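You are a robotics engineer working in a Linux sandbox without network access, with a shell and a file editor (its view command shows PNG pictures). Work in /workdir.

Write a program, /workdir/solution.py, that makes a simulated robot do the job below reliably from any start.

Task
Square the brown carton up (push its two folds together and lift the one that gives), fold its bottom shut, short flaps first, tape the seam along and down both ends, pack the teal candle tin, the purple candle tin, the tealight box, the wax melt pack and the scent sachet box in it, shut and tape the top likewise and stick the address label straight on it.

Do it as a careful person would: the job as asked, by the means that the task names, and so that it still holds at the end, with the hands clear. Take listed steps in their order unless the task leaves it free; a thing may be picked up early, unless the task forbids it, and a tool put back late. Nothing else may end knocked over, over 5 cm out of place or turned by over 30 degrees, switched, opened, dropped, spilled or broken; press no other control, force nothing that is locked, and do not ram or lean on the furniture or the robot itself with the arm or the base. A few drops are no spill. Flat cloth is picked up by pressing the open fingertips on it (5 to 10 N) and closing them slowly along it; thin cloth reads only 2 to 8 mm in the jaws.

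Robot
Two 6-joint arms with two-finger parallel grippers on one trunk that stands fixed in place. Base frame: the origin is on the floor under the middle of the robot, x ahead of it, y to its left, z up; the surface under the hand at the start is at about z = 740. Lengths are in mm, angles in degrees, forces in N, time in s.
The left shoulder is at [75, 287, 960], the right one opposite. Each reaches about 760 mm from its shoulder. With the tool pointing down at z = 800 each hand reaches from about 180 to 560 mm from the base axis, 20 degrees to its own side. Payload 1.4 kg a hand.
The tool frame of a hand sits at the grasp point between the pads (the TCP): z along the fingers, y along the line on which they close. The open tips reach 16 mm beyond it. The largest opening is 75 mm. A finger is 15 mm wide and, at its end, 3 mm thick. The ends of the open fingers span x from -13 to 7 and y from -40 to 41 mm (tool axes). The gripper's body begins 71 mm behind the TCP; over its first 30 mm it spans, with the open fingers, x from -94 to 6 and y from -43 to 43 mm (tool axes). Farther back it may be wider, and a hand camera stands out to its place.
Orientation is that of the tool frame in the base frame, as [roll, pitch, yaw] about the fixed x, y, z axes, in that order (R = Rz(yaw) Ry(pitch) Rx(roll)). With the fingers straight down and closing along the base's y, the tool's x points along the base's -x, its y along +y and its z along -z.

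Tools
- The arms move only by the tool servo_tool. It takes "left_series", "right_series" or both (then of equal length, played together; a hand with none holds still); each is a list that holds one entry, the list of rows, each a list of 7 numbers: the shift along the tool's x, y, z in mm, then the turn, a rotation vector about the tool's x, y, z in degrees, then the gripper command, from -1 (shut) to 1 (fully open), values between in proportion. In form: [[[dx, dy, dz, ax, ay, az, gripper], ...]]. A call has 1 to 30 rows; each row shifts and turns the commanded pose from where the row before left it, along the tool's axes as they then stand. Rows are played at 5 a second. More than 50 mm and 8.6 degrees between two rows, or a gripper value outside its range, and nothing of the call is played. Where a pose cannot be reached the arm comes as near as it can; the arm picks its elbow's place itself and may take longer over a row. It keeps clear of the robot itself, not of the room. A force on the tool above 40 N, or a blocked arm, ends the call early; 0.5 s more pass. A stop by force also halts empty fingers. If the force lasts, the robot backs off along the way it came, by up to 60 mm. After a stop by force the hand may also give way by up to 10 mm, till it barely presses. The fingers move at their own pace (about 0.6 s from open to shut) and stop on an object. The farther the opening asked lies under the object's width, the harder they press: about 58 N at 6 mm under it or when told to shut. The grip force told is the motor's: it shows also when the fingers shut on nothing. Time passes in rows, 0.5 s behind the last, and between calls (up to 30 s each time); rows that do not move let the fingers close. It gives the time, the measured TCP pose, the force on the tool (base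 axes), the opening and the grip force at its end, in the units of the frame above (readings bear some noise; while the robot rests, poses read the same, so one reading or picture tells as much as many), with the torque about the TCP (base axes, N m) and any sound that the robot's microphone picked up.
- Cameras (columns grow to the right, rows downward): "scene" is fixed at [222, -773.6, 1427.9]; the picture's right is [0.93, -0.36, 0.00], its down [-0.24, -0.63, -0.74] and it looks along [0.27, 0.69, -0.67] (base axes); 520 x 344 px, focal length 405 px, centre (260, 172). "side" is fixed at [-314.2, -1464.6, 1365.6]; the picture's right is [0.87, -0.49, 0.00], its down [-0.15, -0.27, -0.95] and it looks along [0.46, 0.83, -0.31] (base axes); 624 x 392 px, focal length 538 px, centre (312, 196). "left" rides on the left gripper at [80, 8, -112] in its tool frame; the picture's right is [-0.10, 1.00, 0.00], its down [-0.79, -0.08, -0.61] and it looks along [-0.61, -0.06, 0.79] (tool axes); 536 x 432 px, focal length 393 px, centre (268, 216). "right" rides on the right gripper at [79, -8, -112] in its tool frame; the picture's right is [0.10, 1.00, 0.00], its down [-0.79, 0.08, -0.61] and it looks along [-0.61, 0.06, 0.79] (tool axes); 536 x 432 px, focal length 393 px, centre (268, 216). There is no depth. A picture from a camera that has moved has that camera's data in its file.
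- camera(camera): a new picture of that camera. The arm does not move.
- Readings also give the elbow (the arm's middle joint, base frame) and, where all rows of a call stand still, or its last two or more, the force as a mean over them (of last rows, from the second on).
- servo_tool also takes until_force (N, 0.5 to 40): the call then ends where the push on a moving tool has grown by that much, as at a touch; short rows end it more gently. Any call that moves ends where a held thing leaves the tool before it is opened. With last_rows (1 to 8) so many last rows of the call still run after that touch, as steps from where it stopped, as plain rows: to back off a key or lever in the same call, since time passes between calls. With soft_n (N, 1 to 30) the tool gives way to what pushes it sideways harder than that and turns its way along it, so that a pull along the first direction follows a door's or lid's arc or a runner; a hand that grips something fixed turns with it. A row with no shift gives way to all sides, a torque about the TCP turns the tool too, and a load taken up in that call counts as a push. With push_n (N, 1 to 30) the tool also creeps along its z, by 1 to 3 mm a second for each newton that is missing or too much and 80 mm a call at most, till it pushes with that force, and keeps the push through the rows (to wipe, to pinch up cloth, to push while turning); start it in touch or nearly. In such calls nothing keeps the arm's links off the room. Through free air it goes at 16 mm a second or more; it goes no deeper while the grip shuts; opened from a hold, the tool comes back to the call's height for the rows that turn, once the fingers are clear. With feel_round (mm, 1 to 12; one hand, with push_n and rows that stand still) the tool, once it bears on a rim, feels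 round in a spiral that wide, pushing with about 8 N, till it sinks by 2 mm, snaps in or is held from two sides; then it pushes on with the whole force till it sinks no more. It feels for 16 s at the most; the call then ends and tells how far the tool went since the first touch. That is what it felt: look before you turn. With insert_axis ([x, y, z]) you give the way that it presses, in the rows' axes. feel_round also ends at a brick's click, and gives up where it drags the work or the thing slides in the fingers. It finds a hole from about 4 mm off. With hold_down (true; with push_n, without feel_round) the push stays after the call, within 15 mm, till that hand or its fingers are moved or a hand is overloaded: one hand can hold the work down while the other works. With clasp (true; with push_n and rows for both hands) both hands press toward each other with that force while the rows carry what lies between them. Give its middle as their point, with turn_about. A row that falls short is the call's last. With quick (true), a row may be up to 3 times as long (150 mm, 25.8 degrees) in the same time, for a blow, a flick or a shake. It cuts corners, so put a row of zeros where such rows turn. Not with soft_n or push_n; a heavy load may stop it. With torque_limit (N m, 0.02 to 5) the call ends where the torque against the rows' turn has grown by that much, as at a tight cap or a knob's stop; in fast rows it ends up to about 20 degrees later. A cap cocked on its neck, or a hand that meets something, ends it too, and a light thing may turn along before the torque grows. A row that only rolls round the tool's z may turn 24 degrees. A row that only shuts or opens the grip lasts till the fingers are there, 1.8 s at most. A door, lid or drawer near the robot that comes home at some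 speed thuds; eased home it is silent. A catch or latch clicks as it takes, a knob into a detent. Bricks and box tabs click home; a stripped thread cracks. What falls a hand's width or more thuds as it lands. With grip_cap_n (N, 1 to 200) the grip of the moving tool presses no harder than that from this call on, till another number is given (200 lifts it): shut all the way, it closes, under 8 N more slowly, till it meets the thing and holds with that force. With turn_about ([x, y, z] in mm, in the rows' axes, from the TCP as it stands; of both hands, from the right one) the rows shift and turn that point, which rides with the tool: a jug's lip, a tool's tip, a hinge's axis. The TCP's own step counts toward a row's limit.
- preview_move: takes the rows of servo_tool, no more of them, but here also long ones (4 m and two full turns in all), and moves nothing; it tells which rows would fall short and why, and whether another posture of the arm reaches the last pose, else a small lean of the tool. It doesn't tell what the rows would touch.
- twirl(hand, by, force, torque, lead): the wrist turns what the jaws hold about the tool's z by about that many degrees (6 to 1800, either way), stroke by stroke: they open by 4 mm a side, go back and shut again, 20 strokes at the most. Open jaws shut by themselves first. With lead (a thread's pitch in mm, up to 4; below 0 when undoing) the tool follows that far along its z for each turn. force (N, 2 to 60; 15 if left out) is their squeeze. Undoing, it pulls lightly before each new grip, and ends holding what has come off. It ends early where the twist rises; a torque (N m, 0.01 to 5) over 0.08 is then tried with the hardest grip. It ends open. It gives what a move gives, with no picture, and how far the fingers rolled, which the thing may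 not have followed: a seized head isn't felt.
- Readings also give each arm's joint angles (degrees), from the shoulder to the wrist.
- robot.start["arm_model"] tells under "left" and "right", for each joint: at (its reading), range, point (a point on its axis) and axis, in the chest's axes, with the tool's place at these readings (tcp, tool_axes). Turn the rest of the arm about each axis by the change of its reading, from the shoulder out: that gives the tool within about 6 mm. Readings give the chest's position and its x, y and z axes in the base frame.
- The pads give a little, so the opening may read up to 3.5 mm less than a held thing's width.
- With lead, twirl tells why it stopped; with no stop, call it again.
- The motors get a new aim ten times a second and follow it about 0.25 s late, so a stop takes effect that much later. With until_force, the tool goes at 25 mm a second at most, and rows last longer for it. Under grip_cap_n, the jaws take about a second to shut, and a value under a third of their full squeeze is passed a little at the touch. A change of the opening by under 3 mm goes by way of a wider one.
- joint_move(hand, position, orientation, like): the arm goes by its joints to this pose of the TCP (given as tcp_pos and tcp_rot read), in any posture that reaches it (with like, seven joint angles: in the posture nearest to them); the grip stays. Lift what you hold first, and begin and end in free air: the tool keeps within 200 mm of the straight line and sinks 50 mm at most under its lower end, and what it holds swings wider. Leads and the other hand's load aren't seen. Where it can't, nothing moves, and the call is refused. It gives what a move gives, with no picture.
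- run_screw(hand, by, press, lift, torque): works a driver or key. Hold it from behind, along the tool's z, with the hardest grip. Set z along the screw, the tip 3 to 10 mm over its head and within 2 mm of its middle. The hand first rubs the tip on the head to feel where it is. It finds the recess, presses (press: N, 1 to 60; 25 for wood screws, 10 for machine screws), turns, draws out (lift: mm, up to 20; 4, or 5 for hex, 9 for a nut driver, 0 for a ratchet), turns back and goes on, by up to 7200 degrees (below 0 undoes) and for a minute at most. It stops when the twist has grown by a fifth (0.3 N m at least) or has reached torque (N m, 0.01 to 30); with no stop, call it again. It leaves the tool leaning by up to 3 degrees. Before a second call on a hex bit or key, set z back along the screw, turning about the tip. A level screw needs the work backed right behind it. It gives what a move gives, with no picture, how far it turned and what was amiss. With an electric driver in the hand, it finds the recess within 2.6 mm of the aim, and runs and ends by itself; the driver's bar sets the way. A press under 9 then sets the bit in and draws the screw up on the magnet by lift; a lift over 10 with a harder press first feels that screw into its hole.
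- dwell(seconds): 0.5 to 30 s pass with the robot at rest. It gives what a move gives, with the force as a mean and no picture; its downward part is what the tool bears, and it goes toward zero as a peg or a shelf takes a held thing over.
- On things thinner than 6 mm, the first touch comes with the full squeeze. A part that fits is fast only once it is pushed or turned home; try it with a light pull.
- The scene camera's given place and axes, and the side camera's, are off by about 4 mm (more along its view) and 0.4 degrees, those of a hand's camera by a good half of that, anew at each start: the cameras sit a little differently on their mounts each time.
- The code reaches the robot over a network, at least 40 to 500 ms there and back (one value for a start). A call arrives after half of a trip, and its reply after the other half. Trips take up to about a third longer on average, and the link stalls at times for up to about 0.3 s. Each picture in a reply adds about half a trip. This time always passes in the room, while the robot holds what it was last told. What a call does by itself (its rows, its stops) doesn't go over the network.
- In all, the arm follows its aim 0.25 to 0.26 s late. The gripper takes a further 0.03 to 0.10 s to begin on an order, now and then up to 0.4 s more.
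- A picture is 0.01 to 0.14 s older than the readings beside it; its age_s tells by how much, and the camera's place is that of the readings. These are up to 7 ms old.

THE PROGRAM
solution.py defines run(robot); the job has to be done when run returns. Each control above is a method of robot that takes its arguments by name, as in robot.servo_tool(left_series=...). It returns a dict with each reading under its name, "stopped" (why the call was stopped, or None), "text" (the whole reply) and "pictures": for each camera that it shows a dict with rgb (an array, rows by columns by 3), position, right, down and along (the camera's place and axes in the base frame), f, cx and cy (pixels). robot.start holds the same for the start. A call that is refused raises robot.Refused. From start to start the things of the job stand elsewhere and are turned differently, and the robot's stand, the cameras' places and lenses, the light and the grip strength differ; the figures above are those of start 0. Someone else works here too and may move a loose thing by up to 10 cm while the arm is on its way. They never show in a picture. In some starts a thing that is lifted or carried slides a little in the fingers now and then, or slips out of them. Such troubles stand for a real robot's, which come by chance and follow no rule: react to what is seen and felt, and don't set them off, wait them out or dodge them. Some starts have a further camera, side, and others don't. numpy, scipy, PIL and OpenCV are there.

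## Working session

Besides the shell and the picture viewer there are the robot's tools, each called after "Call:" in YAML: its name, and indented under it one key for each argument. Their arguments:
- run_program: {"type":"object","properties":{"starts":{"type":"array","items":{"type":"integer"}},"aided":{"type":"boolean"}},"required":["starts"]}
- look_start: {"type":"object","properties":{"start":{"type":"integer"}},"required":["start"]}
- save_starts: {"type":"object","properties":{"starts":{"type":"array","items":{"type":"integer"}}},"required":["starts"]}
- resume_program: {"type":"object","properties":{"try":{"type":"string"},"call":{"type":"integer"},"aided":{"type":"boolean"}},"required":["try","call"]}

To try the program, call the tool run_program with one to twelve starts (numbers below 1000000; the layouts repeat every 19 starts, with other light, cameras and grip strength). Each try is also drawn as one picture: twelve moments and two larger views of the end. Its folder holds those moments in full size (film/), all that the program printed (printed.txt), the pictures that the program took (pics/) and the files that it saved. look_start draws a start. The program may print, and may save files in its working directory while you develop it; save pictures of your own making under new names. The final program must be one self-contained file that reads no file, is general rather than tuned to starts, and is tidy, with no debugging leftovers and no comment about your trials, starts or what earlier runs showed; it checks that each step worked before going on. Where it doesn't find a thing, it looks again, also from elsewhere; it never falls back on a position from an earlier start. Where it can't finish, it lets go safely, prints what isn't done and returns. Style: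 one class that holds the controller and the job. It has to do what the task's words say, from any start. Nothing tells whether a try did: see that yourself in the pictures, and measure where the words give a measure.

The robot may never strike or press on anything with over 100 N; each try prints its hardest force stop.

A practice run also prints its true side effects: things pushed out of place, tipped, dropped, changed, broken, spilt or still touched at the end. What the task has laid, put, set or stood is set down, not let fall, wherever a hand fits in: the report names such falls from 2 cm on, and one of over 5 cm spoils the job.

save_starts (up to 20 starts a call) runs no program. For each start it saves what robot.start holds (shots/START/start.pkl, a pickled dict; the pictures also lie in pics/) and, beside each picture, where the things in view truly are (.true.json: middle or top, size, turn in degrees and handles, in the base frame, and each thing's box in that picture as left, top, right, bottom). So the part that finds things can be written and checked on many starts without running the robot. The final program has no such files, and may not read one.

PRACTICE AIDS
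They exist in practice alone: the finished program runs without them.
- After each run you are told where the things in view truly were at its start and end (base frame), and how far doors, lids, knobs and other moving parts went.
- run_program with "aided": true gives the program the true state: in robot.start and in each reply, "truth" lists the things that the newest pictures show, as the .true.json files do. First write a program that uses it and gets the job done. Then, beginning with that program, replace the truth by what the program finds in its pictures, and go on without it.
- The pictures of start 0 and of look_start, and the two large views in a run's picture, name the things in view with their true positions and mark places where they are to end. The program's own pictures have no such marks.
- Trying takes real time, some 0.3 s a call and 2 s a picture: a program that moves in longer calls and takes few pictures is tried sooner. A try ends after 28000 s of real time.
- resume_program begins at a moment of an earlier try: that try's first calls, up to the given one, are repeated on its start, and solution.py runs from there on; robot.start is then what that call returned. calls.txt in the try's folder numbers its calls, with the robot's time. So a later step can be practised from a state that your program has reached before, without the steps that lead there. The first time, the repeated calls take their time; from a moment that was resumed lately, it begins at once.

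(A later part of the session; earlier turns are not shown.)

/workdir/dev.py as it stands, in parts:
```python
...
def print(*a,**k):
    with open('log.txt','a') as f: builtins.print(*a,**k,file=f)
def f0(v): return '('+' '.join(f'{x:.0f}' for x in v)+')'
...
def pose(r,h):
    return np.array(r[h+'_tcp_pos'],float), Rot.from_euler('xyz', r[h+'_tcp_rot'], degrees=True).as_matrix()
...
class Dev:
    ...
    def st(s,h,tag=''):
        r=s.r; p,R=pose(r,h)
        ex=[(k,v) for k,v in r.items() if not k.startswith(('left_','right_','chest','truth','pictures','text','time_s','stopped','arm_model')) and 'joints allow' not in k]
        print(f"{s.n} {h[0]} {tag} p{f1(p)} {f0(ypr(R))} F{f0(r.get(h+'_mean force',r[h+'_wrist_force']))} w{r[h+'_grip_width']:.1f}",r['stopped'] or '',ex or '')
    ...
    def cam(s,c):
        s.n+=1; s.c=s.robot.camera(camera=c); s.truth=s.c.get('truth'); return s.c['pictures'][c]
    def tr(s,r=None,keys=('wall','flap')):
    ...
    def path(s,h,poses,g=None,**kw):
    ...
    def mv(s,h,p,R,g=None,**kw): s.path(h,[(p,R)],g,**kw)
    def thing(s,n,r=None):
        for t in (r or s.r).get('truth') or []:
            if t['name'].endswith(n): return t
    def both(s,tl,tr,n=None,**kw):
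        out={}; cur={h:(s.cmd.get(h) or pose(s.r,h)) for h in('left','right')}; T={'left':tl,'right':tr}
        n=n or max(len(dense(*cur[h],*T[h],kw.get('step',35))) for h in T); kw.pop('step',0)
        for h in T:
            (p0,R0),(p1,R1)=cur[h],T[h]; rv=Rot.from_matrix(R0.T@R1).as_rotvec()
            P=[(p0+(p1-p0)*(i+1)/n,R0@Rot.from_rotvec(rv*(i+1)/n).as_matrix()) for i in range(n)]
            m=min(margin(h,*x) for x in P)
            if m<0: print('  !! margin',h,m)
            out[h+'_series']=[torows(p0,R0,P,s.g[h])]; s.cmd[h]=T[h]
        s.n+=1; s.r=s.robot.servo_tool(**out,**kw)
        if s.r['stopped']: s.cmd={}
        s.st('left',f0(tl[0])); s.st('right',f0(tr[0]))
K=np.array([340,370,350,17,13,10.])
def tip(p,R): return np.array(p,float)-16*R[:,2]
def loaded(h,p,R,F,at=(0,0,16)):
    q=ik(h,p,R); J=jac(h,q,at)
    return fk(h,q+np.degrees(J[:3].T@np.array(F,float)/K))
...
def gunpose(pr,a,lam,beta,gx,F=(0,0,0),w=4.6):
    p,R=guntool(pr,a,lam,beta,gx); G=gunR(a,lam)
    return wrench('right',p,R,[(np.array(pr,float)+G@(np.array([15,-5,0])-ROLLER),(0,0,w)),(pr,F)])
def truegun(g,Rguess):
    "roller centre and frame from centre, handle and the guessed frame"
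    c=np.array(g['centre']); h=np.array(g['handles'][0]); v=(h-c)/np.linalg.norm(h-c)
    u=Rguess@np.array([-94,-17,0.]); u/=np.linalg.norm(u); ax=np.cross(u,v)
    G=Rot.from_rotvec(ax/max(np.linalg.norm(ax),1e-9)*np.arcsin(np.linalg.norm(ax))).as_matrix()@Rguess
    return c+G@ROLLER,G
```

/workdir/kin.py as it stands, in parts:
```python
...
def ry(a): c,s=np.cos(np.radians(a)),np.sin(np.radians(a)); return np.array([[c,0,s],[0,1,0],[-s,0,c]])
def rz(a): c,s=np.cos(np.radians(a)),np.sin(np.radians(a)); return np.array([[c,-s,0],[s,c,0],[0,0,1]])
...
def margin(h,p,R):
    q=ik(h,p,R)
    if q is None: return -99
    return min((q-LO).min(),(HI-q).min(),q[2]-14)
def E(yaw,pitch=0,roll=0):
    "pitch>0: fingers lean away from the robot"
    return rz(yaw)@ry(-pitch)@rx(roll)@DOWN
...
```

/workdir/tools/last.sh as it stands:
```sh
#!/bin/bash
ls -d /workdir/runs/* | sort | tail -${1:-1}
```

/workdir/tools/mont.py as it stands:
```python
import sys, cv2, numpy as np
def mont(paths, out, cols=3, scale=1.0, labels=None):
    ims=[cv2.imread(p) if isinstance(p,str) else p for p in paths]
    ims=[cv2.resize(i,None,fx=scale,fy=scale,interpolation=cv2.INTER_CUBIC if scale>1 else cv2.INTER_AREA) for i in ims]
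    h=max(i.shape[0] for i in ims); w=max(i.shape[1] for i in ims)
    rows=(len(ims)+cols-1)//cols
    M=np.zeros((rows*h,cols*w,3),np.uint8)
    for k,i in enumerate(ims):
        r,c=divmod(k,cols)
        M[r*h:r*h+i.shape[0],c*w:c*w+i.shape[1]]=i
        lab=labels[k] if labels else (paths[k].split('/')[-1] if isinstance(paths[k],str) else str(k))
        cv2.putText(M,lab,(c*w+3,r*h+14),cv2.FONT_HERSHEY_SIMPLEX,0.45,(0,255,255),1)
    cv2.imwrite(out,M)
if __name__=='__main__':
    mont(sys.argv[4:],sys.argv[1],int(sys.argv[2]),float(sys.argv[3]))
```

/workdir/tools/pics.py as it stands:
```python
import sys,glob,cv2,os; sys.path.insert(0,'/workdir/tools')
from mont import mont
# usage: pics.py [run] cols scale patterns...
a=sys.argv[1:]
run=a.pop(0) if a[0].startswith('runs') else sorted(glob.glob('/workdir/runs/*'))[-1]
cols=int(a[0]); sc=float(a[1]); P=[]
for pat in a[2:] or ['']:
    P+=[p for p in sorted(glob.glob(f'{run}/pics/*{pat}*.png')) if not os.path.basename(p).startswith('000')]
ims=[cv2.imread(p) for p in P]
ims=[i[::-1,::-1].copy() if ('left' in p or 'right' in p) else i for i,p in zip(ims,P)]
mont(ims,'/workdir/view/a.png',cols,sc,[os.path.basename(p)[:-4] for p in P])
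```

Call:
resume_program:
  try: "014_start9"
  call: 9
  aided: true

```text
start 9: the program ran to its end; ended at 39 s after 18 calls; force stops 0; side effects: pk gun is still touched; picture: runs/015_start9/film.png
truly, at the start (base frame, mm): brown carton middle [330.0, -148.0, 742.0], turned -85.0 degrees; candle tin middle [482.0, 55.0, 759.0], turned 5.0 degrees; brown carton inside top [286.0, -152.0, 818.0], turned -85.0 degrees; candle tin middle [619.0, -39.0, 759.0], turned 9.0 degrees; tealight box middle [387.0, 107.0, 758.0], turned 85.0 degrees; wax melt pack middle [412.0, 224.0, 752.0], turned 83.0 degrees; scent sachet box middle [397.0, 337.0, 751.0], turned -169.0 degrees; address label middle [586.0, 162.0, 815.0], turned -98.0 degrees; brown carton left bottom flap middle [243.0, -126.0, 748.0], turned to 0.0 degrees (shut 90.0, open 0.0); brown carton left wall middle [327.0, -118.0, 748.0], turned to 2.0 degrees (shut 90.0, open 0.0); brown carton front bottom flap middle [242.0, -156.0, 742.0], turned to 0.0 degrees (shut 90.0, open 0.0); brown carton left top flap middle [412.0, -110.0, 748.0], turned to 0.0 degrees (shut 90.0, open 0.0); brown carton front top flap middle [419.0, -139.0, 742.0], turned to 0.0 degrees (shut 90.0, open 0.0); label feeder middle [619.0, 157.0, 777.0], turned -98.0 degrees; brown carton back bottom flap middle [256.0, -306.0, 751.0], turned to 0.0 degrees (shut 90.0, open 0.0); brown carton back wall middle [344.0, -297.0, 751.0], turned to 178.0 degrees (shut 90.0, open 0.0)
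truly, at the end (base frame, mm): brown carton middle [330.0, -148.0, 742.0], turned -85.0 degrees; candle tin middle [482.0, 55.0, 759.0], turned 5.0 degrees; brown carton inside top [286.0, -152.0, 818.0], turned -85.0 degrees; candle tin middle [619.0, -39.0, 759.0], turned 9.0 degrees; tealight box middle [387.0, 107.0, 758.0], turned 85.0 degrees; wax melt pack middle [412.0, 224.0, 752.0], turned 83.0 degrees; scent sachet box middle [397.0, 337.0, 751.0], turned -169.0 degrees; address label middle [586.0, 162.0, 815.0], turned -98.0 degrees; red tape gun middle [439.0, -256.0, 998.0], turned 87.0 degrees; brown carton back top flap middle [433.0, -289.0, 751.0], turned to 0.5 degrees (shut 90.0, open 0.0); brown carton right top flap middle [432.0, -319.0, 744.0], turned to -0.1 degrees (shut 90.0, open 0.0); brown carton back wall middle [344.0, -297.0, 751.0], turned to 178.0 degrees (shut 90.0, open 0.0); brown carton right wall middle [347.0, -327.0, 744.0], turned to 2.0 degrees (shut 90.0, open 0.0); brown carton front top flap middle [419.0, -139.0, 742.0], turned to 0.0 degrees (shut 90.0, open 0.0); brown carton left top flap middle [412.0, -110.0, 748.0], turned to 0.0 degrees (shut 90.0, open 0.0); brown carton left wall middle [327.0, -118.0, 748.0], turned to 2.0 degrees (shut 90.0, open 0.0)
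truly, parts that move: brown carton left bottom flap turns from 90 (shut) to 0 (open) degrees: 0 at the start, 0 to 0 on the way, 0 at the end; brown carton left wall turns from 90 (shut) to 0 (open) degrees: 2 at the start, 2 to 2 on the way, 2 at the end; brown carton front bottom flap turns from 90 (shut) to 0 (open) degrees: 0 at the start, 0 to 0 on the way, 0 at the end; brown carton left top flap turns from 90 (shut) to 0 (open) degrees: 0 at the start, 0 to 0 on the way, 0 at the end; brown carton front top flap turns from 90 (shut) to 0 (open) degrees: 0 at the start, 0 to 0 on the way, 0 at the end; brown carton back bottom flap turns from 90 (shut) to 0 (open) degrees: 0 at the start, 0 to 0 on the way, 0 at the end; brown carton back wall turns from 90 (shut) to 0 (open) degrees: 178 at the start, 178 to 178 on the way, 178 at the end; brown carton right wall turns from 90 (shut) to 0 (open) degrees: 2 at the start, 2 to 2 on the way, 2 at the end
```

```bash
cd /workdir; cat $(tools/last.sh)/log.txt; python tools/pics.py 4 0.7 side scene
```

```text
[np.float64(25.190661083639725), np.float64(18.53666134610353), np.float64(10.207824034904064), np.float64(-7.74461154235496), np.float64(0.6964752237436187), np.float64(18.924030461015064), np.float64(33.95036162256929), np.float64(24.73126537922687)]
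1 l (300 350 950) p(299.3 350.4 948.7) (0 -0 -0) F(4 0 0) w75.0  
2 r (438 -353 1035) p(435.4 -352.3 1029.6) (68 77 -65) F(1 -1 -6) w21.6  
    roller (439 -352 844) []
3 r (438 -353 970) p(440.2 -352.6 962.2) (64 77 -61) F(-0 -0 -1) w21.6  
    roller (444 -352 777) []
4 r (430 -351 944) p(435.5 -352.3 945.6) (51 76 -47) F(-1 0 -4) w21.6  
    roller (429 -347 760) []
6 r (430 -302 943) p(437.0 -303.2 946.5) (56 75 -52) F(0 -1 -0) w21.6  
    roller (432 -303 763) []
8 r (430 -232 943) p(438.0 -234.5 948.5) (60 75 -56) F(-1 -1 -3) w21.6  
    roller (435 -238 764) []
10 r (437 -200 993) p(438.3 -202.4 984.8) (67 77 -63) F(-0 -1 -6) w21.6  
    roller (442 -205 800) []
12 r (440 -202 1021) p(439.4 -203.7 1013.3) (23 84 -19) F(1 -0 -5) w21.6  
    roller (442 -173 831) []
14 r (446 -277 1020) p(444.9 -278.3 1011.7) (-69 66 76) F(-2 0 -4) w21.6  
    roller (437 -174 860) []
16 r (446 -256 1051) p(443.3 -256.5 1042.7) (-69 66 77) F(-0 -0 -5) w21.6  
    roller (436 -151 891) []
```

View /workdir/view/a.png

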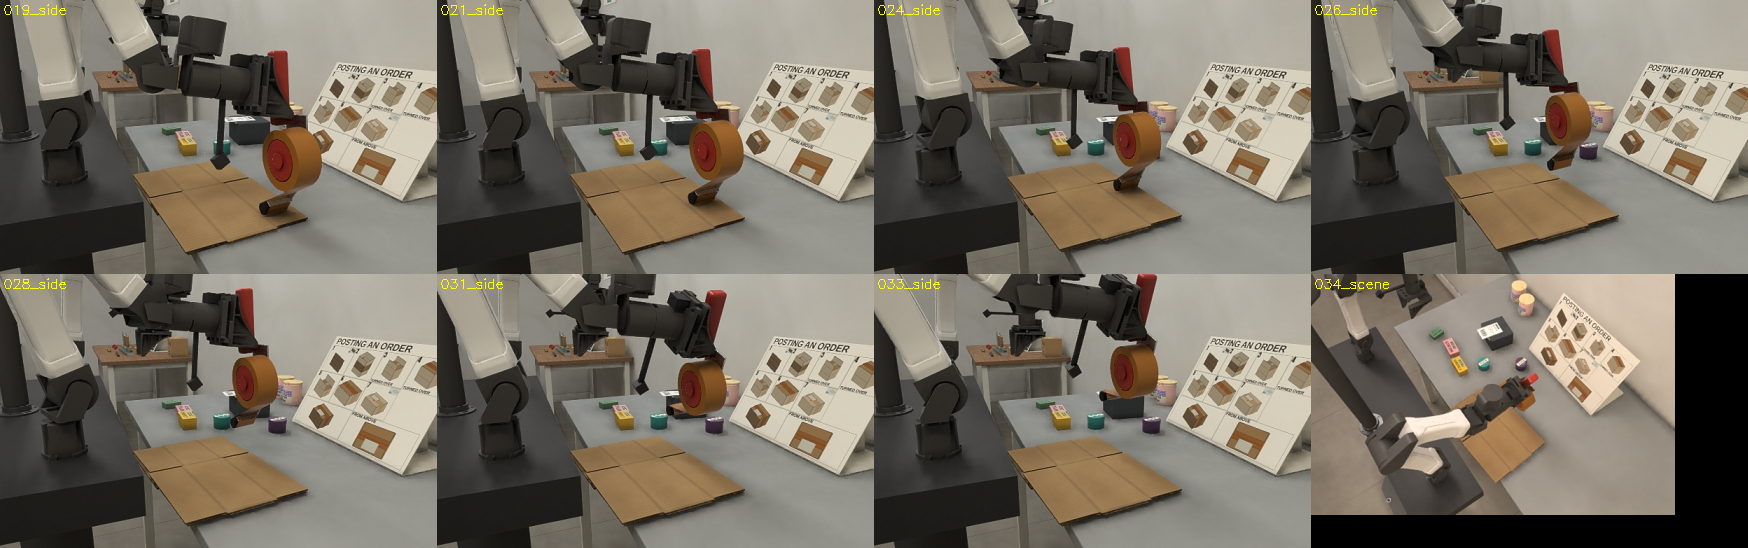

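```bash
cd /workdir; sed -i 's/w=4.6/w=3.5/' dev.py; cat > solution.py <<'E'
import sys; sys.path.insert(0,'/workdir')
from dev import *
def run(robot):
    d=Dev(robot); d.showgun=True; d.g['right']=-1
    beta,gx=-10,-42
    T=lambda y,z,lam,F=(0,0,0):gunpose([432,y,z],-85,lam,beta,gx,F)
    d.mv('left',[300,350,950],E(0,0))
    def show(cam=True):
        if cam: d.cam('side')
        g=d.thing('gun'); R=pose(d.r,'right')[1]
        if g: print('    roller',f0(truegun(g,R@E(180,beta).T)[0]),g['tilt'],[t['name'] for t in d.r['truth'] if 'tape' in t['name'] and 'gun' not in t['name']],d.r.get('sound'))
    for lam,F in ((10,14),(45,12),(-25,12)):
        d.mv('right',*T(-340,800,lam))
        d.mv('right',*T(-340,762,lam,(0,0,-F)),step=10); d.r=robot.dwell(seconds=2); d.st('right'); show()
        d.mv('right',*T(-240,762,lam,(0,0,-F)),step=10); show()
        d.mv('right',*T(-220,810,lam),step=10); show()
    print(d.r['text'])
E
```

```text
(no output)
```

Call:
resume_program:
  try: "014_start9"
  call: 9
  aided: true

```text
start 9: the program ran to its end; ended at 61 s after 25 calls; force stops 0; side effects: pk gun is still touched; picture: runs/016_start9/film.png
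truly, at the start (base frame, mm): brown carton middle [330.0, -148.0, 742.0], turned -85.0 degrees; candle tin middle [482.0, 55.0, 759.0], turned 5.0 degrees; brown carton inside top [286.0, -152.0, 818.0], turned -85.0 degrees; candle tin middle [619.0, -39.0, 759.0], turned 9.0 degrees; tealight box middle [387.0, 107.0, 758.0], turned 85.0 degrees; wax melt pack middle [412.0, 224.0, 752.0], turned 83.0 degrees; scent sachet box middle [397.0, 337.0, 751.0], turned -169.0 degrees; address label middle [586.0, 162.0, 815.0], turned -98.0 degrees; brown carton left bottom flap middle [243.0, -126.0, 748.0], turned to 0.0 degrees (shut 90.0, open 0.0); brown carton left wall middle [327.0, -118.0, 748.0], turned to 2.0 degrees (shut 90.0, open 0.0); brown carton front bottom flap middle [242.0, -156.0, 742.0], turned to 0.0 degrees (shut 90.0, open 0.0); brown carton left top flap middle [412.0, -110.0, 748.0], turned to 0.0 degrees (shut 90.0, open 0.0); brown carton front top flap middle [419.0, -139.0, 742.0], turned to 0.0 degrees (shut 90.0, open 0.0); label feeder middle [619.0, 157.0, 777.0], turned -98.0 degrees; brown carton back bottom flap middle [256.0, -306.0, 751.0], turned to 0.0 degrees (shut 90.0, open 0.0); brown carton back wall middle [344.0, -297.0, 751.0], turned to 178.0 degrees (shut 90.0, open 0.0)
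truly, at the end (base frame, mm): brown carton middle [330.0, -148.0, 742.0], turned -85.0 degrees; candle tin middle [482.0, 55.0, 759.0], turned 5.0 degrees; brown carton inside top [286.0, -152.0, 818.0], turned -85.0 degrees; candle tin middle [619.0, -39.0, 759.0], turned 9.0 degrees; tealight box middle [387.0, 107.0, 758.0], turned 85.0 degrees; wax melt pack middle [412.0, 224.0, 752.0], turned 83.0 degrees; scent sachet box middle [397.0, 337.0, 751.0], turned -169.0 degrees; address label middle [586.0, 162.0, 815.0], turned -98.0 degrees; red tape gun middle [444.0, -329.0, 928.0], turned 88.0 degrees; brown carton back top flap middle [433.0, -289.0, 751.0], turned to 0.4 degrees (shut 90.0, open 0.0); brown carton right top flap middle [432.0, -319.0, 744.0], turned to -0.0 degrees (shut 90.0, open 0.0); brown carton back wall middle [344.0, -297.0, 751.0], turned to 178.0 degrees (shut 90.0, open 0.0); brown carton right wall middle [347.0, -327.0, 744.0], turned to 2.0 degrees (shut 90.0, open 0.0); brown carton right bottom flap middle [263.0, -335.0, 744.0], turned to 0.0 degrees (shut 90.0, open 0.0); brown carton back bottom flap middle [256.0, -306.0, 751.0], turned to 0.0 degrees (shut 90.0, open 0.0); brown carton front top flap middle [419.0, -139.0, 742.0], turned to 0.1 degrees (shut 90.0, open 0.0)
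truly, parts that move: brown carton left bottom flap turns from 90 (shut) to 0 (open) degrees: 0 at the start, 0 to 0 on the way, 0 at the end; brown carton left wall turns from 90 (shut) to 0 (open) degrees: 2 at the start, 2 to 2 on the way, 2 at the end; brown carton front bottom flap turns from 90 (shut) to 0 (open) degrees: 0 at the start, 0 to 0 on the way, -0 at the end; brown carton left top flap turns from 90 (shut) to 0 (open) degrees: 0 at the start, 0 to 0 on the way, 0 at the end; brown carton front top flap turns from 90 (shut) to 0 (open) degrees: 0 at the start, 0 to 0.1 on the way, 0.1 at the end; brown carton back bottom flap turns from 90 (shut) to 0 (open) degrees: 0 at the start, 0 to 0 on the way, 0 at the end; brown carton back wall turns from 90 (shut) to 0 (open) degrees: 178 at the start, 178 to 178 on the way, 178 at the end; brown carton back top flap turns from 90 (shut) to 0 (open) degrees: 0 at the start, 0 to 0.5 on the way, 0.4 at the end
```

```bash
cd /workdir; cat $(tools/last.sh)/log.txt | cut -c1-400; cat > tools/crop.py <<'E'
import sys,glob,cv2,os; sys.path.insert(0,'/workdir/tools')
from mont import mont
# usage: crop.py [run] cols scale x0 y0 x1 y1 patterns...
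a=sys.argv[1:]
run=a.pop(0) if a[0].startswith('runs') else sorted(glob.glob('/workdir/runs/*'))[-1]
cols=int(a[0]); sc=float(a[1]); x0,y0,x1,y1=map(int,a[2:6]); P=[]
for pat in a[6:] or ['']:
    P+=[p for p in sorted(glob.glob(f'{run}/pics/*{pat}*.png')) if not os.path.basename(p).startswith('000')]
ims=[cv2.imread(p) for p in P]
ims=[(i[::-1,::-1] if ('left' in p or 'right' in p) else i)[y0:y1,x0:x1].copy() for i,p in zip(ims,P)]
mont(ims,'/workdir/view/a.png',cols,sc,[os.path.basename(p)[:-4] for p in P])
E
python tools/crop.py 5 1.1 230 140 500 360 side
```

```text
1 l (300 350 950) p(299.3 350.4 948.7) (0 -0 -0) F(4 0 0) w75.0  
2 r (437 -342 1001) p(435.8 -342.8 992.8) (61 77 -58) F(2 -1 -5) w21.6  
3 r (415 -339 910) p(435.6 -341.8 942.9) (48 76 -45) F(-1 -0 8) w21.6  
3 r  p(435.6 -341.7 942.9) (48 76 -45) F(-1 -0 7) w21.6  
    roller (430 -337 760) 90 [] None
5 r (415 -245 910) p(435.8 -250.1 945.2) (60 73 -57) F(-1 -2 6) w21.6  
    roller (432 -260 764) 91 [] None
7 r (436 -221 1010) p(437.2 -222.1 1004.1) (63 77 -60) F(2 1 -5) w21.6  
    roller (438 -219 819) 93 [] None
9 r (425 -235 964) p(431.3 -235.9 959.5) (84 44 -85) F(0 -1 -2) w21.6  
10 r (416 -230 893) p(432.1 -235.5 915.0) (83 46 -83) F(-1 -0 8) w21.6  
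10 r  p(432.1 -235.4 914.9) (83 46 -83) F(-1 0 6) w21.6  
    roller (438 -336 763) 93 [] None
12 r (420 -128 901) p(433.9 -137.0 915.3) (84 44 -84) F(-1 -2 6) w21.6  
    roller (443 -243 765) 93 [] None
14 r (424 -115 970) p(431.1 -115.5 968.8) (85 44 -86) F(-1 -1 -6) w21.6  
    roller (442 -223 817) 94 [] None
16 r (444 -448 960) p(448.2 -449.0 962.5) (-68 65 76) F(-2 1 -3) w21.6  
17 r (440 -456 902) p(450.2 -456.5 915.9) (-62 68 69) F(-2 -0 4) w21.6  
17 r  p(450.4 -456.3 916.0) (-62 68 69) F(-1 -1 3) w21.6  
    roller (443 -360 759) 92 [] None
19 r (435 -355 894) p(454.5 -364.7 922.8) (-67 72 73) F(-0 -2 6) w21.6  
    roller (456 -278 763) 95 [] None
21 r (445 -327 974) p(448.5 -330.0 971.7) (-68 66 76) F(0 -1 -6) w21.6  
    roller (440 -224 821) 93 [] None
time_s: 60.4
left_tcp_pos: [299.0, 350.4, 948.7]
left_tcp_rot: [-179.8, -0.3, -179.9]
left_wrist_force: [0.1, -0.2, 0.1]
left_torque: [-0.02, 0.0, -0.01]
left_grip_width: 75.0
left_grasp_force: 0.1
left_joint angles: [-10.2, 4.1, 0.0, 107.5, 68.7, 89.9, -10.1]
left_elbow: [97.3, 307.3, 1219.1]
right_tcp_pos: [448.5, -330.0, 971.7]
right_tcp_rot: [104.2, 65.7, 112.2]
right_wrist_force: [0.5, -0.7, -5.8]
right_torque: [-0.07, -0.06, -0.03]
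right_grip_width: 21.6
right_grasp_force: 60.4
right_joint angles: [-17.5, -4.4, 0.0, 155.8, -54.9, 63.5, 20.7]
right_elbow: [59.9, -299.2, 1225.0]
right joints allow a turn about the tool's z of: [90.0, -140.0]
chest position: [-0.1, 0.0, 960.0]
chest axes: [[1.0, 0.0, -0.0001], [0.0, 1.0, 0.0001], [0.0001, -0.0001, 1.0]]
```

View /workdir/view/a.png

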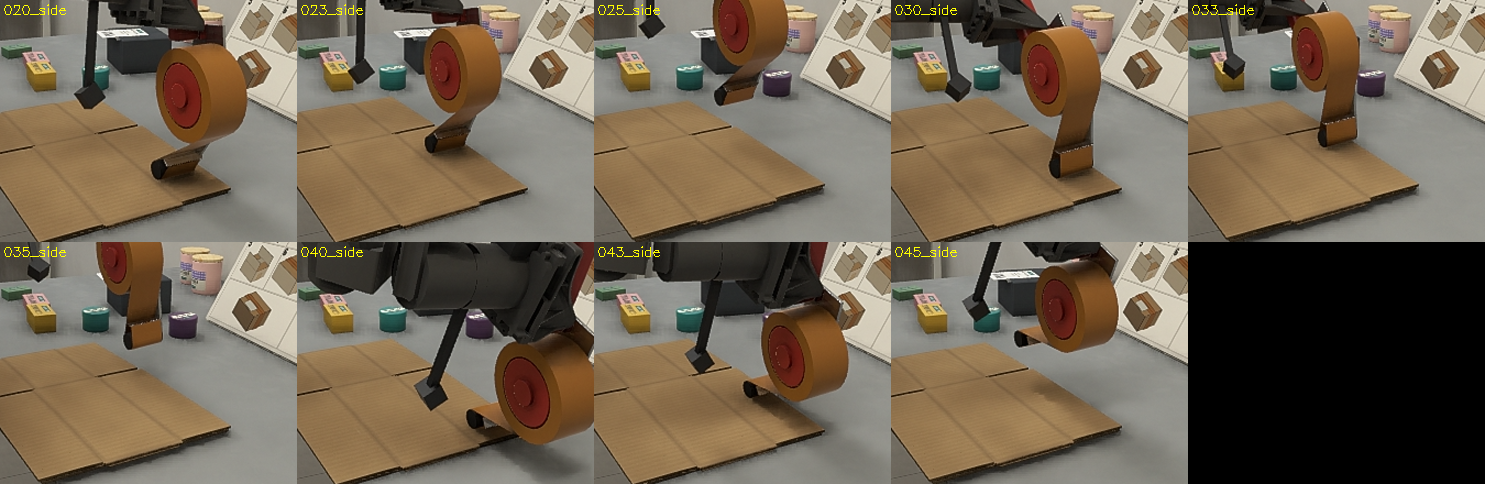

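```bash
cd /workdir; tail -3 runs/012_start9/calls.txt; cat > tools/flipik.py <<'E'
import sys; sys.path.insert(0,'/workdir')
from kin import *
def best(h,c,yaw):
    s=1 if h=='left' else -1; M=rz(yaw); res=[]
    for pit in (50,60,70,80):
        for r0 in range(-90,1,10):
            m=99
            for t in (0,.25,.5,.75,1):
                R=M@ry(r0+90*t)@E(-90*s,pit); z=[817,880,895,895,866][int(t*4)]
                m=min(m,margin(h,np.array([*c,z])+M@[0,105*s,0]-16*R[:,2],R))
            res.append((int(m),pit,r0))
    return sorted(res,reverse=True)[:3]
for c in ((280,-130),(336,-130),(420,-130),(500,-130),(336,-30),(500,-30),(420,-230)):
    for yaw in (0,20): print(c,yaw,best('left',c,yaw),best('right',c,yaw))
E
python tools/flipik.py
```

```text
35 47.0 s camera
36 47.2 s camera
37 67.9 s dwell
(280, -130) 0 [(17, 50, -30), (17, 50, -40), (15, 50, -50)] [(-6, 50, -40), (-8, 50, -50), (-13, 50, -30)]
(280, -130) 20 [(23, 50, -30), (23, 50, -40), (23, 50, -50)] [(-30, 50, -30), (-38, 60, -20), (-38, 50, -20)]
(336, -130) 0 [(22, 50, -40), (20, 50, -50), (16, 60, -40)] [(0, 50, -60), (-6, 50, -50), (-15, 60, -40)]
(336, -130) 20 [(26, 50, -40), (26, 50, -50), (20, 60, -30)] [(-39, 50, -50), (-40, 50, -40), (-47, 50, -60)]
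(420, -130) 0 [(20, 60, -50), (16, 60, -40), (15, 50, -60)] [(0, 50, -70), (-1, 60, -70), (-8, 60, -80)]
(420, -130) 20 [(30, 50, -50), (25, 50, -40), (24, 60, -40)] [(-31, 50, -80), (-33, 50, -90), (-50, 70, -90)]
(500, -130) 0 [(17, 70, -60), (14, 70, -50), (13, 80, -60)] [(-4, 60, -80), (-6, 50, -80), (-16, 70, -90)]
(500, -130) 20 [(30, 50, -50), (25, 50, -60), (24, 60, -50)] [(-99, 80, 0), (-99, 80, -10), (-99, 80, -20)]
(336, -30) 0 [(10, 70, -40), (10, 60, -40), (9, 70, -30)] [(8, 70, -50), (6, 80, -50), (6, 80, -60)]
(336, -30) 20 [(11, 50, -20), (8, 50, -30), (7, 50, -10)] [(1, 50, -70), (-7, 60, -70), (-7, 60, -80)]
(500, -30) 0 [(14, 70, -60), (7, 80, -70), (7, 70, -70)] [(6, 70, -70), (5, 80, -80), (4, 80, -70)]
(500, -30) 20 [(27, 50, -50), (20, 50, -40), (17, 60, -40)] [(-99, 80, 0), (-99, 80, -10), (-99, 80, -20)]
(420, -230) 0 [(24, 50, -60), (23, 60, -50), (21, 70, -50)] [(-27, 50, -70), (-27, 50, -80), (-28, 50, -60)]
(420, -230) 20 [(38, 50, -50), (35, 50, -60), (34, 60, -40)] [(-50, 60, -90), (-52, 50, -80), (-57, 50, -90)]
```

```bash
cd /workdir; cat >> dev.py <<'E'
def rel(T):
    o=[]
    for t in T or []:
        n=t['name']
        if n=='brown carton inside': o.append(f"in{f0(t['top'])}y{t['yaw']:.0f}")
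    return ' '.join(o)
E
cat > solution.py <<'E'
import sys; sys.path.insert(0,'/workdir')
from dev import *
def run(robot):
    d=Dev(robot); d.g={'left':-1,'right':-1}; st=d.st; d.st=lambda *a:None
    M=rz(5); c=np.array([336,-130,0]); W=lambda *p:c+M@np.array(p,float)
    def cl(x,z,half,F,pit,n=None,up=0):
        o=[]
        for h,s in (('left',1),('right',-1)):
            R=M@E(0,pit,-38*s); o.append(loaded(h,tip(W(x,s*half,z),R),R,M@[0,-s*F,up]))
        d.both(*o,n=n); print(d.n,x,z,f0(pose(d.r,'left')[0]),f0(pose(d.r,'right')[0]),f0(d.r['left_wrist_force']),f0(d.r['right_wrist_force']),d.r['stopped'] or '',rel(d.r['truth'])); d.tr()
    cl(-35,900,150,0,30); cl(-35,780,130,0,30); cl(-35,775,108,0,30); cl(-35,775,108,4,30,n=3); d.cam('side')
    for ro in (15,30,45,60,75,90):
        a=np.radians(ro); v=ry(ro)@[-161,0,35]
        cl(126-ro*1.3+v[0],741+v[2],108,4,30-ro/3,n=4,up=0.5)
        if ro in(30,60,90): d.cam('side')
    cl(126-117+v[0],738+v[2],108,0,0,n=3); cl(126-117+v[0],738+v[2],140,0,0); cl(0,1000,200,0,20); d.cam('side'); d.cam('scene'); d.tr(d.c)
    print([(t['name'],t.get('pivot'),t.get('centre')) for t in d.c['truth'] if 'carton' in t['name']])
E
```

```text
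(no output)
```

Call:
resume_program:
  try: "012_start9"
  call: 36
  aided: true

```text
start 9: the program ran to its end; ended at 67 s after 19 calls; force stops 0; side effects: none; picture: runs/017_start9/film.png
truly, at the start (base frame, mm): brown carton middle [330.0, -148.0, 742.0], turned -85.0 degrees; candle tin middle [482.0, 55.0, 759.0], turned 5.0 degrees; brown carton inside top [286.0, -152.0, 818.0], turned -85.0 degrees; candle tin middle [619.0, -39.0, 759.0], turned 9.0 degrees; tealight box middle [387.0, 107.0, 758.0], turned 85.0 degrees; wax melt pack middle [412.0, 224.0, 752.0], turned 83.0 degrees; scent sachet box middle [397.0, 337.0, 751.0], turned -169.0 degrees; address label middle [586.0, 162.0, 815.0], turned -98.0 degrees; brown carton left bottom flap middle [243.0, -126.0, 748.0], turned to 0.0 degrees (shut 90.0, open 0.0); brown carton left wall middle [327.0, -118.0, 748.0], turned to 2.0 degrees (shut 90.0, open 0.0); brown carton front bottom flap middle [242.0, -156.0, 742.0], turned to 0.0 degrees (shut 90.0, open 0.0); brown carton left top flap middle [412.0, -110.0, 748.0], turned to 0.0 degrees (shut 90.0, open 0.0); brown carton front top flap middle [419.0, -139.0, 742.0], turned to 0.0 degrees (shut 90.0, open 0.0); label feeder middle [619.0, 157.0, 777.0], turned -98.0 degrees; brown carton back bottom flap middle [256.0, -306.0, 751.0], turned to 0.0 degrees (shut 90.0, open 0.0); brown carton back wall middle [344.0, -297.0, 751.0], turned to 178.0 degrees (shut 90.0, open 0.0)
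truly, at the end (base frame, mm): brown carton middle [334.0, -124.0, 742.0], turned -87.0 degrees; candle tin middle [482.0, 55.0, 759.0], turned 5.0 degrees; candle tin middle [619.0, -39.0, 759.0], turned 9.0 degrees; tealight box middle [384.0, 167.0, 758.0], turned 86.0 degrees; wax melt pack middle [414.0, 252.0, 752.0], turned 82.0 degrees; scent sachet box middle [397.0, 337.0, 751.0], turned -169.0 degrees; address label middle [586.0, 162.0, 815.0], turned -98.0 degrees; brown carton right wall middle [341.0, -232.0, 819.0], turned to 89.4 degrees (shut 90.0, open 0.0); brown carton right top flap middle [426.0, -227.0, 818.0], turned to -0.0 degrees (shut 90.0, open 0.0); brown carton back wall middle [335.0, -126.0, 895.0], turned to 90.6 degrees (shut 90.0, open 0.0); brown carton right bottom flap middle [256.0, -237.0, 818.0], turned to -0.0 degrees (shut 90.0, open 0.0); brown carton back top flap middle [423.0, -120.0, 895.0], turned to -0.0 degrees (shut 90.0, open 0.0); brown carton back bottom flap middle [246.0, -131.0, 895.0], turned to 0.0 degrees (shut 90.0, open 0.0); brown carton left wall middle [328.0, -18.0, 819.0], turned to 89.4 degrees (shut 90.0, open 0.0); brown carton left bottom flap middle [243.0, -23.0, 819.0], turned to 0.0 degrees (shut 90.0, open 0.0); brown carton front top flap middle [423.0, -119.0, 742.0], turned to 0.2 degrees (shut 90.0, open 0.0)
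truly, parts that move: brown carton left bottom flap turns from 90 (shut) to 0 (open) degrees: 0 at the start, 0 to 0 on the way, 0 at the end; brown carton left wall turns from 90 (shut) to 0 (open) degrees: 2 at the start, 2 to 135 on the way, 89.4 at the end; brown carton front bottom flap turns from 90 (shut) to 0 (open) degrees: 0 at the start, 0 to 0.1 on the way, 0.1 at the end; brown carton left top flap turns from 90 (shut) to 0 (open) degrees: 0 at the start, 0 to 0 on the way, 0 at the end; brown carton front top flap turns from 90 (shut) to 0 (open) degrees: 0 at the start, 0 to 0.2 on the way, 0.2 at the end; brown carton back bottom flap turns from 90 (shut) to 0 (open) degrees: 0 at the start, 0 to 0 on the way, 0 at the end; brown carton back wall turns from 90 (shut) to 0 (open) degrees: 178 at the start, 45 to 178 on the way, 90.6 at the end; brown carton right wall turns from 90 (shut) to 0 (open) degrees: 101.5 at the start, 89.3 to 135 on the way, 89.4 at the end
```

```bash
cd /workdir; cat $(tools/last.sh)/log.txt | cut -c1-1200; python tools/crop.py 5 0.8 130 20 560 340 side
```

```text
1 -35 900 (281 27 910) (308 -293 913) (3 -2 -1) (0 -0 -0)  
      C(336 -129 742)y-85t0 bw=90 fbf=0 ftf=0 kbf=0 ktf=-0 lbf=0 lw=90 rbf=-0 rtf=-0 rw=90
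2 -35 780 (283 15 840) (306 -278 823) (0 0 1) (0 -0 1)  
      C(336 -129 742)y-85t0 bw=90 fbf=0 ftf=0 kbf=0 ktf=-0 lbf=0 lw=90 rbf=-0 rtf=-0 rw=90
3 -35 775 (282 14 838) (304 -255 818) (-1 2 0) (1 -1 -2)  
      C(336 -129 742)y-85t0 bw=90 fbf=0 ftf=0 kbf=0 ktf=-0 lbf=0 lw=90 rbf=-0 rtf=-0 rw=90
4 -35 775 (284 4 846) (301 -250 821) (-1 1 1) (1 -1 -0)  
      C(336 -127 742)y-86t0 bw=90 fbf=0 ftf=0 kbf=0 ktf=-0 lbf=0 lw=90 rbf=-0 rtf=-0 rw=90
6 -39.95539145395176 816.4772701816232 (282 2 890) (296 -248 864) (-0 -1 -1) (-0 0 -1)  
      C(334 -125 742)y-87t0 bw=91 fbf=0 ftf=0 kbf=0 ktf=-0 lbf=0 lw=89 rbf=-0 rtf=-0 rw=89
7 -34.930090009294645 851.8108891324554 (289 3 925) (304 -247 901) (-1 -1 -1) (-1 0 -1)  
      C(334 -124 742)y-87t0 bw=91 fbf=0 ftf=0 kbf=0 ktf=-0 lbf=0 lw=89 rbf=-0 rtf=-0 rw=89
9 -21.595454429504997 879.5929291125633 (303 4 953) (319 -246 928) (-3 0 -1) (-2 2 -1)  
      C(334 -124 742)y-87t0 bw=91 fbf=0 ftf=0 kbf=0 ktf=-0 lbf=0 lw=89 rbf=-0 rtf=-0 rw=89
10 -2.189110867544663 897.9300900092946 (323 7 971) (339 -244 948) (-2 1 -1) (-1 -0 0)  
      C(334 -124 742)y-87t0 bw=91 fbf=0 ftf=0 kbf=0 ktf=-0 lbf=0 lw=89 rbf=-0 rtf=-0 rw=89
12 20.637537658611553 905.5727246111283 (347 9 978) (364 -241 956) (-3 0 -0) (-2 1 -0)  
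      C(334 -124 742)y-87t0 bw=91 fbf=0 ftf=0 kbf=0 ktf=-0 lbf=0 lw=89 rbf=-0 rtf=-0 rw=89
13 43.99999999999999 902.0 (371 12 974) (388 -238 952) (3 -1 0) (-3 0 -1)  
      C(334 -124 742)y-87t0 bw=91 fbf=0 ftf=0 kbf=0 ktf=-0 lbf=0 lw=89 rbf=-0 rtf=-0 rw=89
15 43.99999999999999 899.0 (370 18 967) (389 -246 944) (-0 -0 1) (-3 2 -1)  
      C(334 -124 742)y-87t0 bw=91 fbf=0 ftf=0 kbf=0 ktf=-0 lbf=0 lw=89 rbf=-0 rtf=-0 rw=89
16 43.99999999999999 899.0 (367 51 964) (392 -278 944) (2 -1 0) (-3 1 0)  
      C(334 -124 742)y-87t0 bw=91 fbf=0 ftf=0 kbf=0 ktf=-0 lbf=0 lw=89 rbf=-0 rtf=-0 rw=89
17 0 1000 (312 104 1066) (361 -329 1016) (1 -1 0) (0 -1 -0)  
      C(334 -124 742)y-87t0 bw=91 fbf=0 ftf=0 kbf=0 ktf=-0 lbf=0 lw=89 rbf=-0 rtf=-0 rw=89
      C(334 -124 742)y-87t0 bw=91 ftf=0 kbf=0 ktf=-0 lbf=0 lw=89 rbf=-0 rtf=-0 rw=89
[('brown carton', None, [334.0, -124.0, 742.0]), ('brown carton right wall', [341.0, -229.0, 743.0], [341.0, -232.0, 819.0]), ('brown carton right top flap', [387.0, -229.0, 818.0], [426.0, -227.0, 818.0]), ('brown carton back wall', [341.0, -231.0, 893.0], [335.0, -126.0, 895.0]), ('brown carton right bottom flap', [294.0, -234.0, 818.0], [256.0, -237.0, 818.0]), ('brown carton back top flap', [385.0, -123.0, 895.0], [423.0, -120.0, 895.0]), ('brown carton back bottom flap', [284.0, -129.0, 895.0], [246.0, -131.0, 895.0]), ('brown carton left wall', [328.0, -21.0, 894.0], [328.0, -18.0, 819.0]), ('brown carton left bottom flap', [282.0, -21.0, 819.0], [243.0, -23.0, 819.0]), ('brown carton front top flap', [385.0, -121.0, 742.0], [423.0, -119.0, 742.0])]
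```

View /workdir/view/a.png

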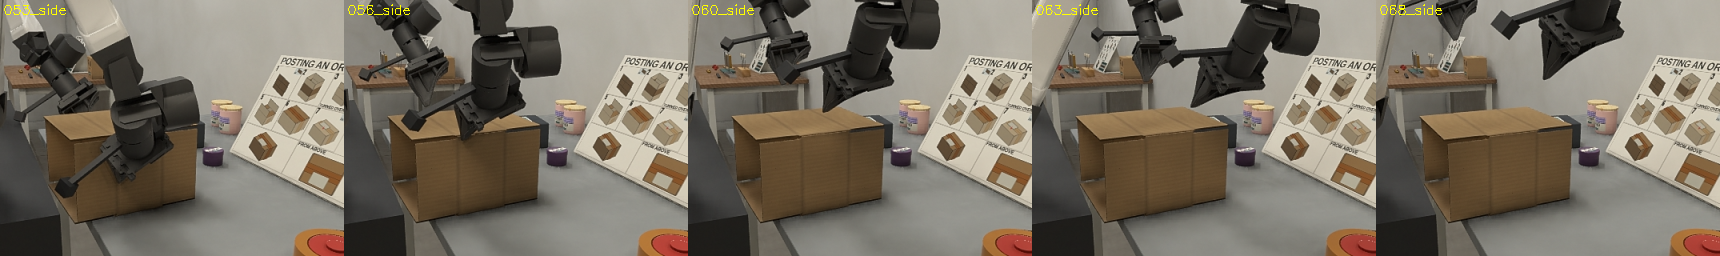

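```bash
cd /workdir; python - <<'E'
s=open('dev.py').read()
s=s.replace("        if s.r['stopped']: s.cmd={}\n","        if s.r['stopped']: s.cmd={}\n        for k,v in s.r.items():\n            if 'out of reach' in k: print('  !!',k[:5],v); s.cmd[k.split()[0]]=None\n")
open('dev.py','w').write(s)
s=open('solution.py').read()
s=s.replace("cl(-35,900,150,0,30); cl(-35,780,130,0,30); cl(-35,775,108,0,30); cl(-35,775,108,4,30,n=3)","cl(-35,900,150,0,0); cl(-35,780,130,0,0); cl(-35,775,108,0,0); cl(-35,775,108,5,0,n=3)").replace("108,4,30-ro/3","108,5,0").replace("print(d.n,x,z,","print(d.n,round(x),round(z),")
open('solution.py','w').write(s)
E
```

```text
(no output)
```

Call:
resume_program:
  try: "012_start9"
  call: 36
  aided: true

```text
start 9: the program ran to its end; ended at 67 s after 19 calls; force stops 0; side effects: none; picture: runs/018_start9/film.png
truly, at the start (base frame, mm): brown carton middle [330.0, -148.0, 742.0], turned -85.0 degrees; candle tin middle [482.0, 55.0, 759.0], turned 5.0 degrees; brown carton inside top [286.0, -152.0, 818.0], turned -85.0 degrees; candle tin middle [619.0, -39.0, 759.0], turned 9.0 degrees; tealight box middle [387.0, 107.0, 758.0], turned 85.0 degrees; wax melt pack middle [412.0, 224.0, 752.0], turned 83.0 degrees; scent sachet box middle [397.0, 337.0, 751.0], turned -169.0 degrees; address label middle [586.0, 162.0, 815.0], turned -98.0 degrees; brown carton left bottom flap middle [243.0, -126.0, 748.0], turned to 0.0 degrees (shut 90.0, open 0.0); brown carton left wall middle [327.0, -118.0, 748.0], turned to 2.0 degrees (shut 90.0, open 0.0); brown carton front bottom flap middle [242.0, -156.0, 742.0], turned to 0.0 degrees (shut 90.0, open 0.0); brown carton left top flap middle [412.0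, -110.0, 748.0], turned to 0.0 degrees (shut 90.0, open 0.0); brown carton front top flap middle [419.0, -139.0, 742.0], turned to 0.0 degrees (shut 90.0, open 0.0); label feeder middle [619.0, 157.0, 777.0], turned -98.0 degrees; brown carton back bottom flap middle [256.0, -306.0, 751.0], turned to 0.0 degrees (shut 90.0, open 0.0); brown carton back wall middle [344.0, -297.0, 751.0], turned to 178.0 degrees (shut 90.0, open 0.0)
truly, at the end (base frame, mm): brown carton middle [365.0, -125.0, 866.0], turned -86.0 degrees; candle tin middle [482.0, 55.0, 759.0], turned 5.0 degrees; brown carton inside top [442.0, -119.0, 911.0], turned -86.0 degrees; candle tin middle [619.0, -39.0, 759.0], turned 9.0 degrees; tealight box middle [384.0, 167.0, 758.0], turned 86.0 degrees; wax melt pack middle [414.0, 252.0, 752.0], turned 82.0 degrees; scent sachet box middle [397.0, 337.0, 751.0], turned -169.0 degrees; address label middle [586.0, 162.0, 815.0], turned -98.0 degrees; brown carton left bottom flap middle [434.0, -13.0, 951.0], turned to 0.0 degrees (shut 90.0, open 0.0); brown carton right bottom flap middle [450.0, -226.0, 951.0], turned to -0.0 degrees (shut 90.0, open 0.0); brown carton left wall middle [434.0, -13.0, 866.0], turned to 89.8 degrees (shut 90.0, open 0.0); brown carton right wall middle [450.0, -226.0, 866.0], turned to 89.8 degrees (shut 90.0, open 0.0); brown carton front bottom flap middle [365.0, -125.0, 955.0], turned to 0.1 degrees (shut 90.0, open 0.0); brown carton left top flap middle [434.0, -13.0, 782.0], turned to -0.0 degrees (shut 90.0, open 0.0); brown carton right top flap middle [450.0, -226.0, 782.0], turned to -0.0 degrees (shut 90.0, open 0.0); brown carton back bottom flap middle [518.0, -114.0, 955.0], turned to 0.0 degrees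 (shut 90.0, open 0.0)
truly, parts that move: brown carton left bottom flap turns from 90 (shut) to 0 (open) degrees: 0 at the start, 0 to 0 on the way, 0 at the end; brown carton left wall turns from 90 (shut) to 0 (open) degrees: 2 at the start, 2 to 90.5 on the way, 89.8 at the end; brown carton front bottom flap turns from 90 (shut) to 0 (open) degrees: 0 at the start, 0 to 0.1 on the way, 0.1 at the end; brown carton left top flap turns from 90 (shut) to 0 (open) degrees: 0 at the start, 0 to 0 on the way, -0 at the end; brown carton front top flap turns from 90 (shut) to 0 (open) degrees: 0 at the start, 0 to 1.4 on the way, 1.4 at the end; brown carton back bottom flap turns from 90 (shut) to 0 (open) degrees: 0 at the start, 0 to 0 on the way, 0 at the end; brown carton back wall turns from 90 (shut) to 0 (open) degrees: 178 at the start, 89.5 to 178 on the way, 90.2 at the end; brown carton right wall turns from 90 (shut) to 0 (open) degrees: 90.5 at the start, 89.8 to 90.5 on the way, 89.8 at the end
```

```bash
cd /workdir; cat $(tools/last.sh)/log.txt | cut -c1-1000; python tools/crop.py 5 0.8 130 20 560 340 side
```

```text
1 -35 900 (287 27 913) (315 -292 914) (2 -1 -0) (0 -0 -0)  
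      C(336 -129 742)y-85t0 bw=90 fbf=0 kbf=0 ktf=-0 lbf=0 ltf=-0 lw=90 rbf=-0 rtf=-0 rw=90
2 -35 780 (290 7 794) (312 -273 795) (1 0 2) (1 -1 1)  
      C(336 -129 742)y-85t0 bw=90 fbf=0 ftf=0 kbf=0 lbf=0 ltf=-0 lw=90 rbf=-0 rtf=-0 rw=90
3 -35 775 (290 -14 788) (308 -251 789) (-2 2 1) (2 -2 -2)  
      C(336 -129 742)y-85t0 bw=90 fbf=0 ftf=0 kbf=0 lbf=0 ltf=-0 lw=90 rbf=-0 rtf=-0 rw=90
4 -35 775 (293 -17 790) (310 -247 791) (-1 4 -0) (2 -3 -1)  
      C(337 -127 742)y-85t0 bw=90 fbf=0 ftf=0 kbf=0 lbf=0 ltf=-0 lw=90 rbf=-0 rtf=-0 rw=90
6 -40 816 (288 -17 830) (305 -247 832) (-0 4 -2) (-0 -4 -1)  
      C(321 -128 773)y-86t15 bw=90 fbf=0 ftf=0 kbf=0 lbf=0 ltf=-0 lw=90 rbf=-0 rtf=-0 rw=90
7 -35 852 (293 -17 865) (310 -247 866) (-1 4 -2) (1 -4 -1)  in(314 -129 891)y-86
      C(316 -129 802)y-86t29 bw=90 fbf=0 kbf=0 lbf=0 ltf=-0 lw=90 rbf=-0 rtf=-0 rw=90
9 -22 880 (307 -17 892) (324 -247 894) (-1 2 -1) (-0 -2 -1)  
      C(317 -130 827)y-86t43 bw=90 fbf=0 ftf=1 kbf=0 lbf=0 ltf=-0 lw=90 rbf=-0 rtf=-0 rw=90
10 -2 898 (326 -15 912) (343 -245 913) (-3 4 -1) (-2 -3 -0)  
      C(324 -129 848)y-86t58 bw=90 fbf=0 ftf=1 kbf=0 lbf=0 ltf=-0 lw=90 rbf=-0 rtf=-0 rw=90
12 21 906 (348 -13 920) (366 -242 920) (-3 5 -1) (-3 -3 -0)  
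      C(337 -127 857)y-86t68 bw=90 fbf=0 kbf=0 lbf=0 ltf=-0 lw=90 rbf=-0 rtf=-0 rw=90
13 44 902 (370 -11 918) (388 -241 918) (-4 5 0) (-2 -3 -0)  
      C(353 -126 863)y-86t76 bw=90 fbf=0 kbf=0 lbf=0 ltf=-0 lw=90 rbf=-0 rtf=-0 rw=90
15 44 899 (371 -9 912) (389 -242 912) (0 0 2) (3 -1 -0)  
      C(365 -125 866)y-86t90 bw=90 fbf=0 ftf=1 lbf=0 ltf=-0 lw=90 rbf=-0 rtf=-0 rw=90
16 44 899 (369 22 911) (393 -272 914) (3 -1 -1) (-4 1 -0)  
      C(365 -125 866)y-86t90 bw=90 fbf=0 ftf=1 lbf=0 ltf=-0 lw=90 rbf=-0 rtf=-0 rw=90
17 0 1000 (315 76 1013) (349 -341 1011) (1 -0 1) (2 -1 1)  
      C(365 -125 866)y-86t90 fbf=0 ftf=1 kbf=0 lbf=0 ltf=-0 lw=90 rbf=-0 rtf=-0 rw=90
      C(365 -125 866)y-86t90 fbf=0 kbf=0 lbf=0 ltf=-0 lw=90 rbf=-0 rtf=-0 rw=90
[('brown carton', None, [365.0, -125.0, 866.0]), ('brown carton inside', None, None), ('brown carton left bottom flap', [434.0, -13.0, 913.0], [434.0, -13.0, 951.0]), ('brown carton right bottom flap', [450.0, -226.0, 913.0], [450.0, -226.0, 951.0]), ('brown carton left wall', [509.0, -9.0, 866.0], [434.0, -13.0, 866.0]), ('brown carton right wall', [375.0, -229.0, 866.0], [450.0, -226.0, 866.0]), ('brown carton front bottom flap', [365.0, -125.0, 917.0], [365.0, -125.0, 955.0]), ('brown carton left top flap', [434.0, -13.0, 820.0], [434.0, -13.0, 782.0]), ('brown carton right top flap', [450.0, -226.0, 820.0], [450.0, -226.0, 782.0]), ('brown carton back bottom flap', [518.0, -114.0, 917.0], [518.0, -114.0, 955.0])]
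```

View /workdir/view/a.png

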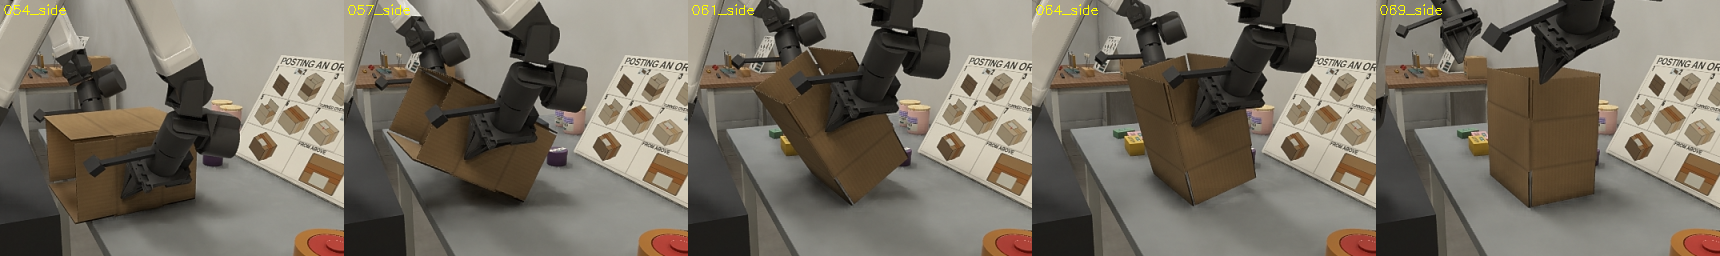

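```bash
cd /workdir; tail -1 runs/018_start9/calls.txt; cat > solution.py <<'E'
import sys; sys.path.insert(0,'/workdir')
from dev import *
def run(robot):
    d=Dev(robot); d.g={'left':-1,'right':-1}; st=d.st; d.st=lambda h,t='':[print('  !!',v) for k,v in d.r.items() if 'out of reach' in k or (k=='stopped' and v)]
    M=rz(4); c=np.array([442,-119,0]); W=lambda *p:c+M@np.array(p,float)
    def short(h,top,lean=15,pit=10,r=60):
        s=1 if h=='left' else -1; R=M@E(0,pit,-lean*s)
        P=lambda a,off=5:tip(W(-30,s*(107-r*np.sin(np.radians(a))+off*np.cos(np.radians(a))),913+r*np.cos(np.radians(a))+off*np.sin(np.radians(a))),R)
        d.mv(h,P(0,30),R)
        for a in list(range(0,top,30))+[top]:
            d.path(h,[(P(a-15),R),(P(a),R)],step=10); print(d.n,h,a,f0(d.r[h+'_wrist_force'])); d.tr()
        d.cam('side')
        d.mv(h,P(top)+[0,0,130],R,step=20); d.tr()
        d.mv(h,tip(W(-30,s*250,1000),R),R)
    short('right',135); short('left',115,pit=25)
    d.cam('side'); d.cam('scene'); d.tr(d.c)
E
```

```text
55 66.9 s camera
```

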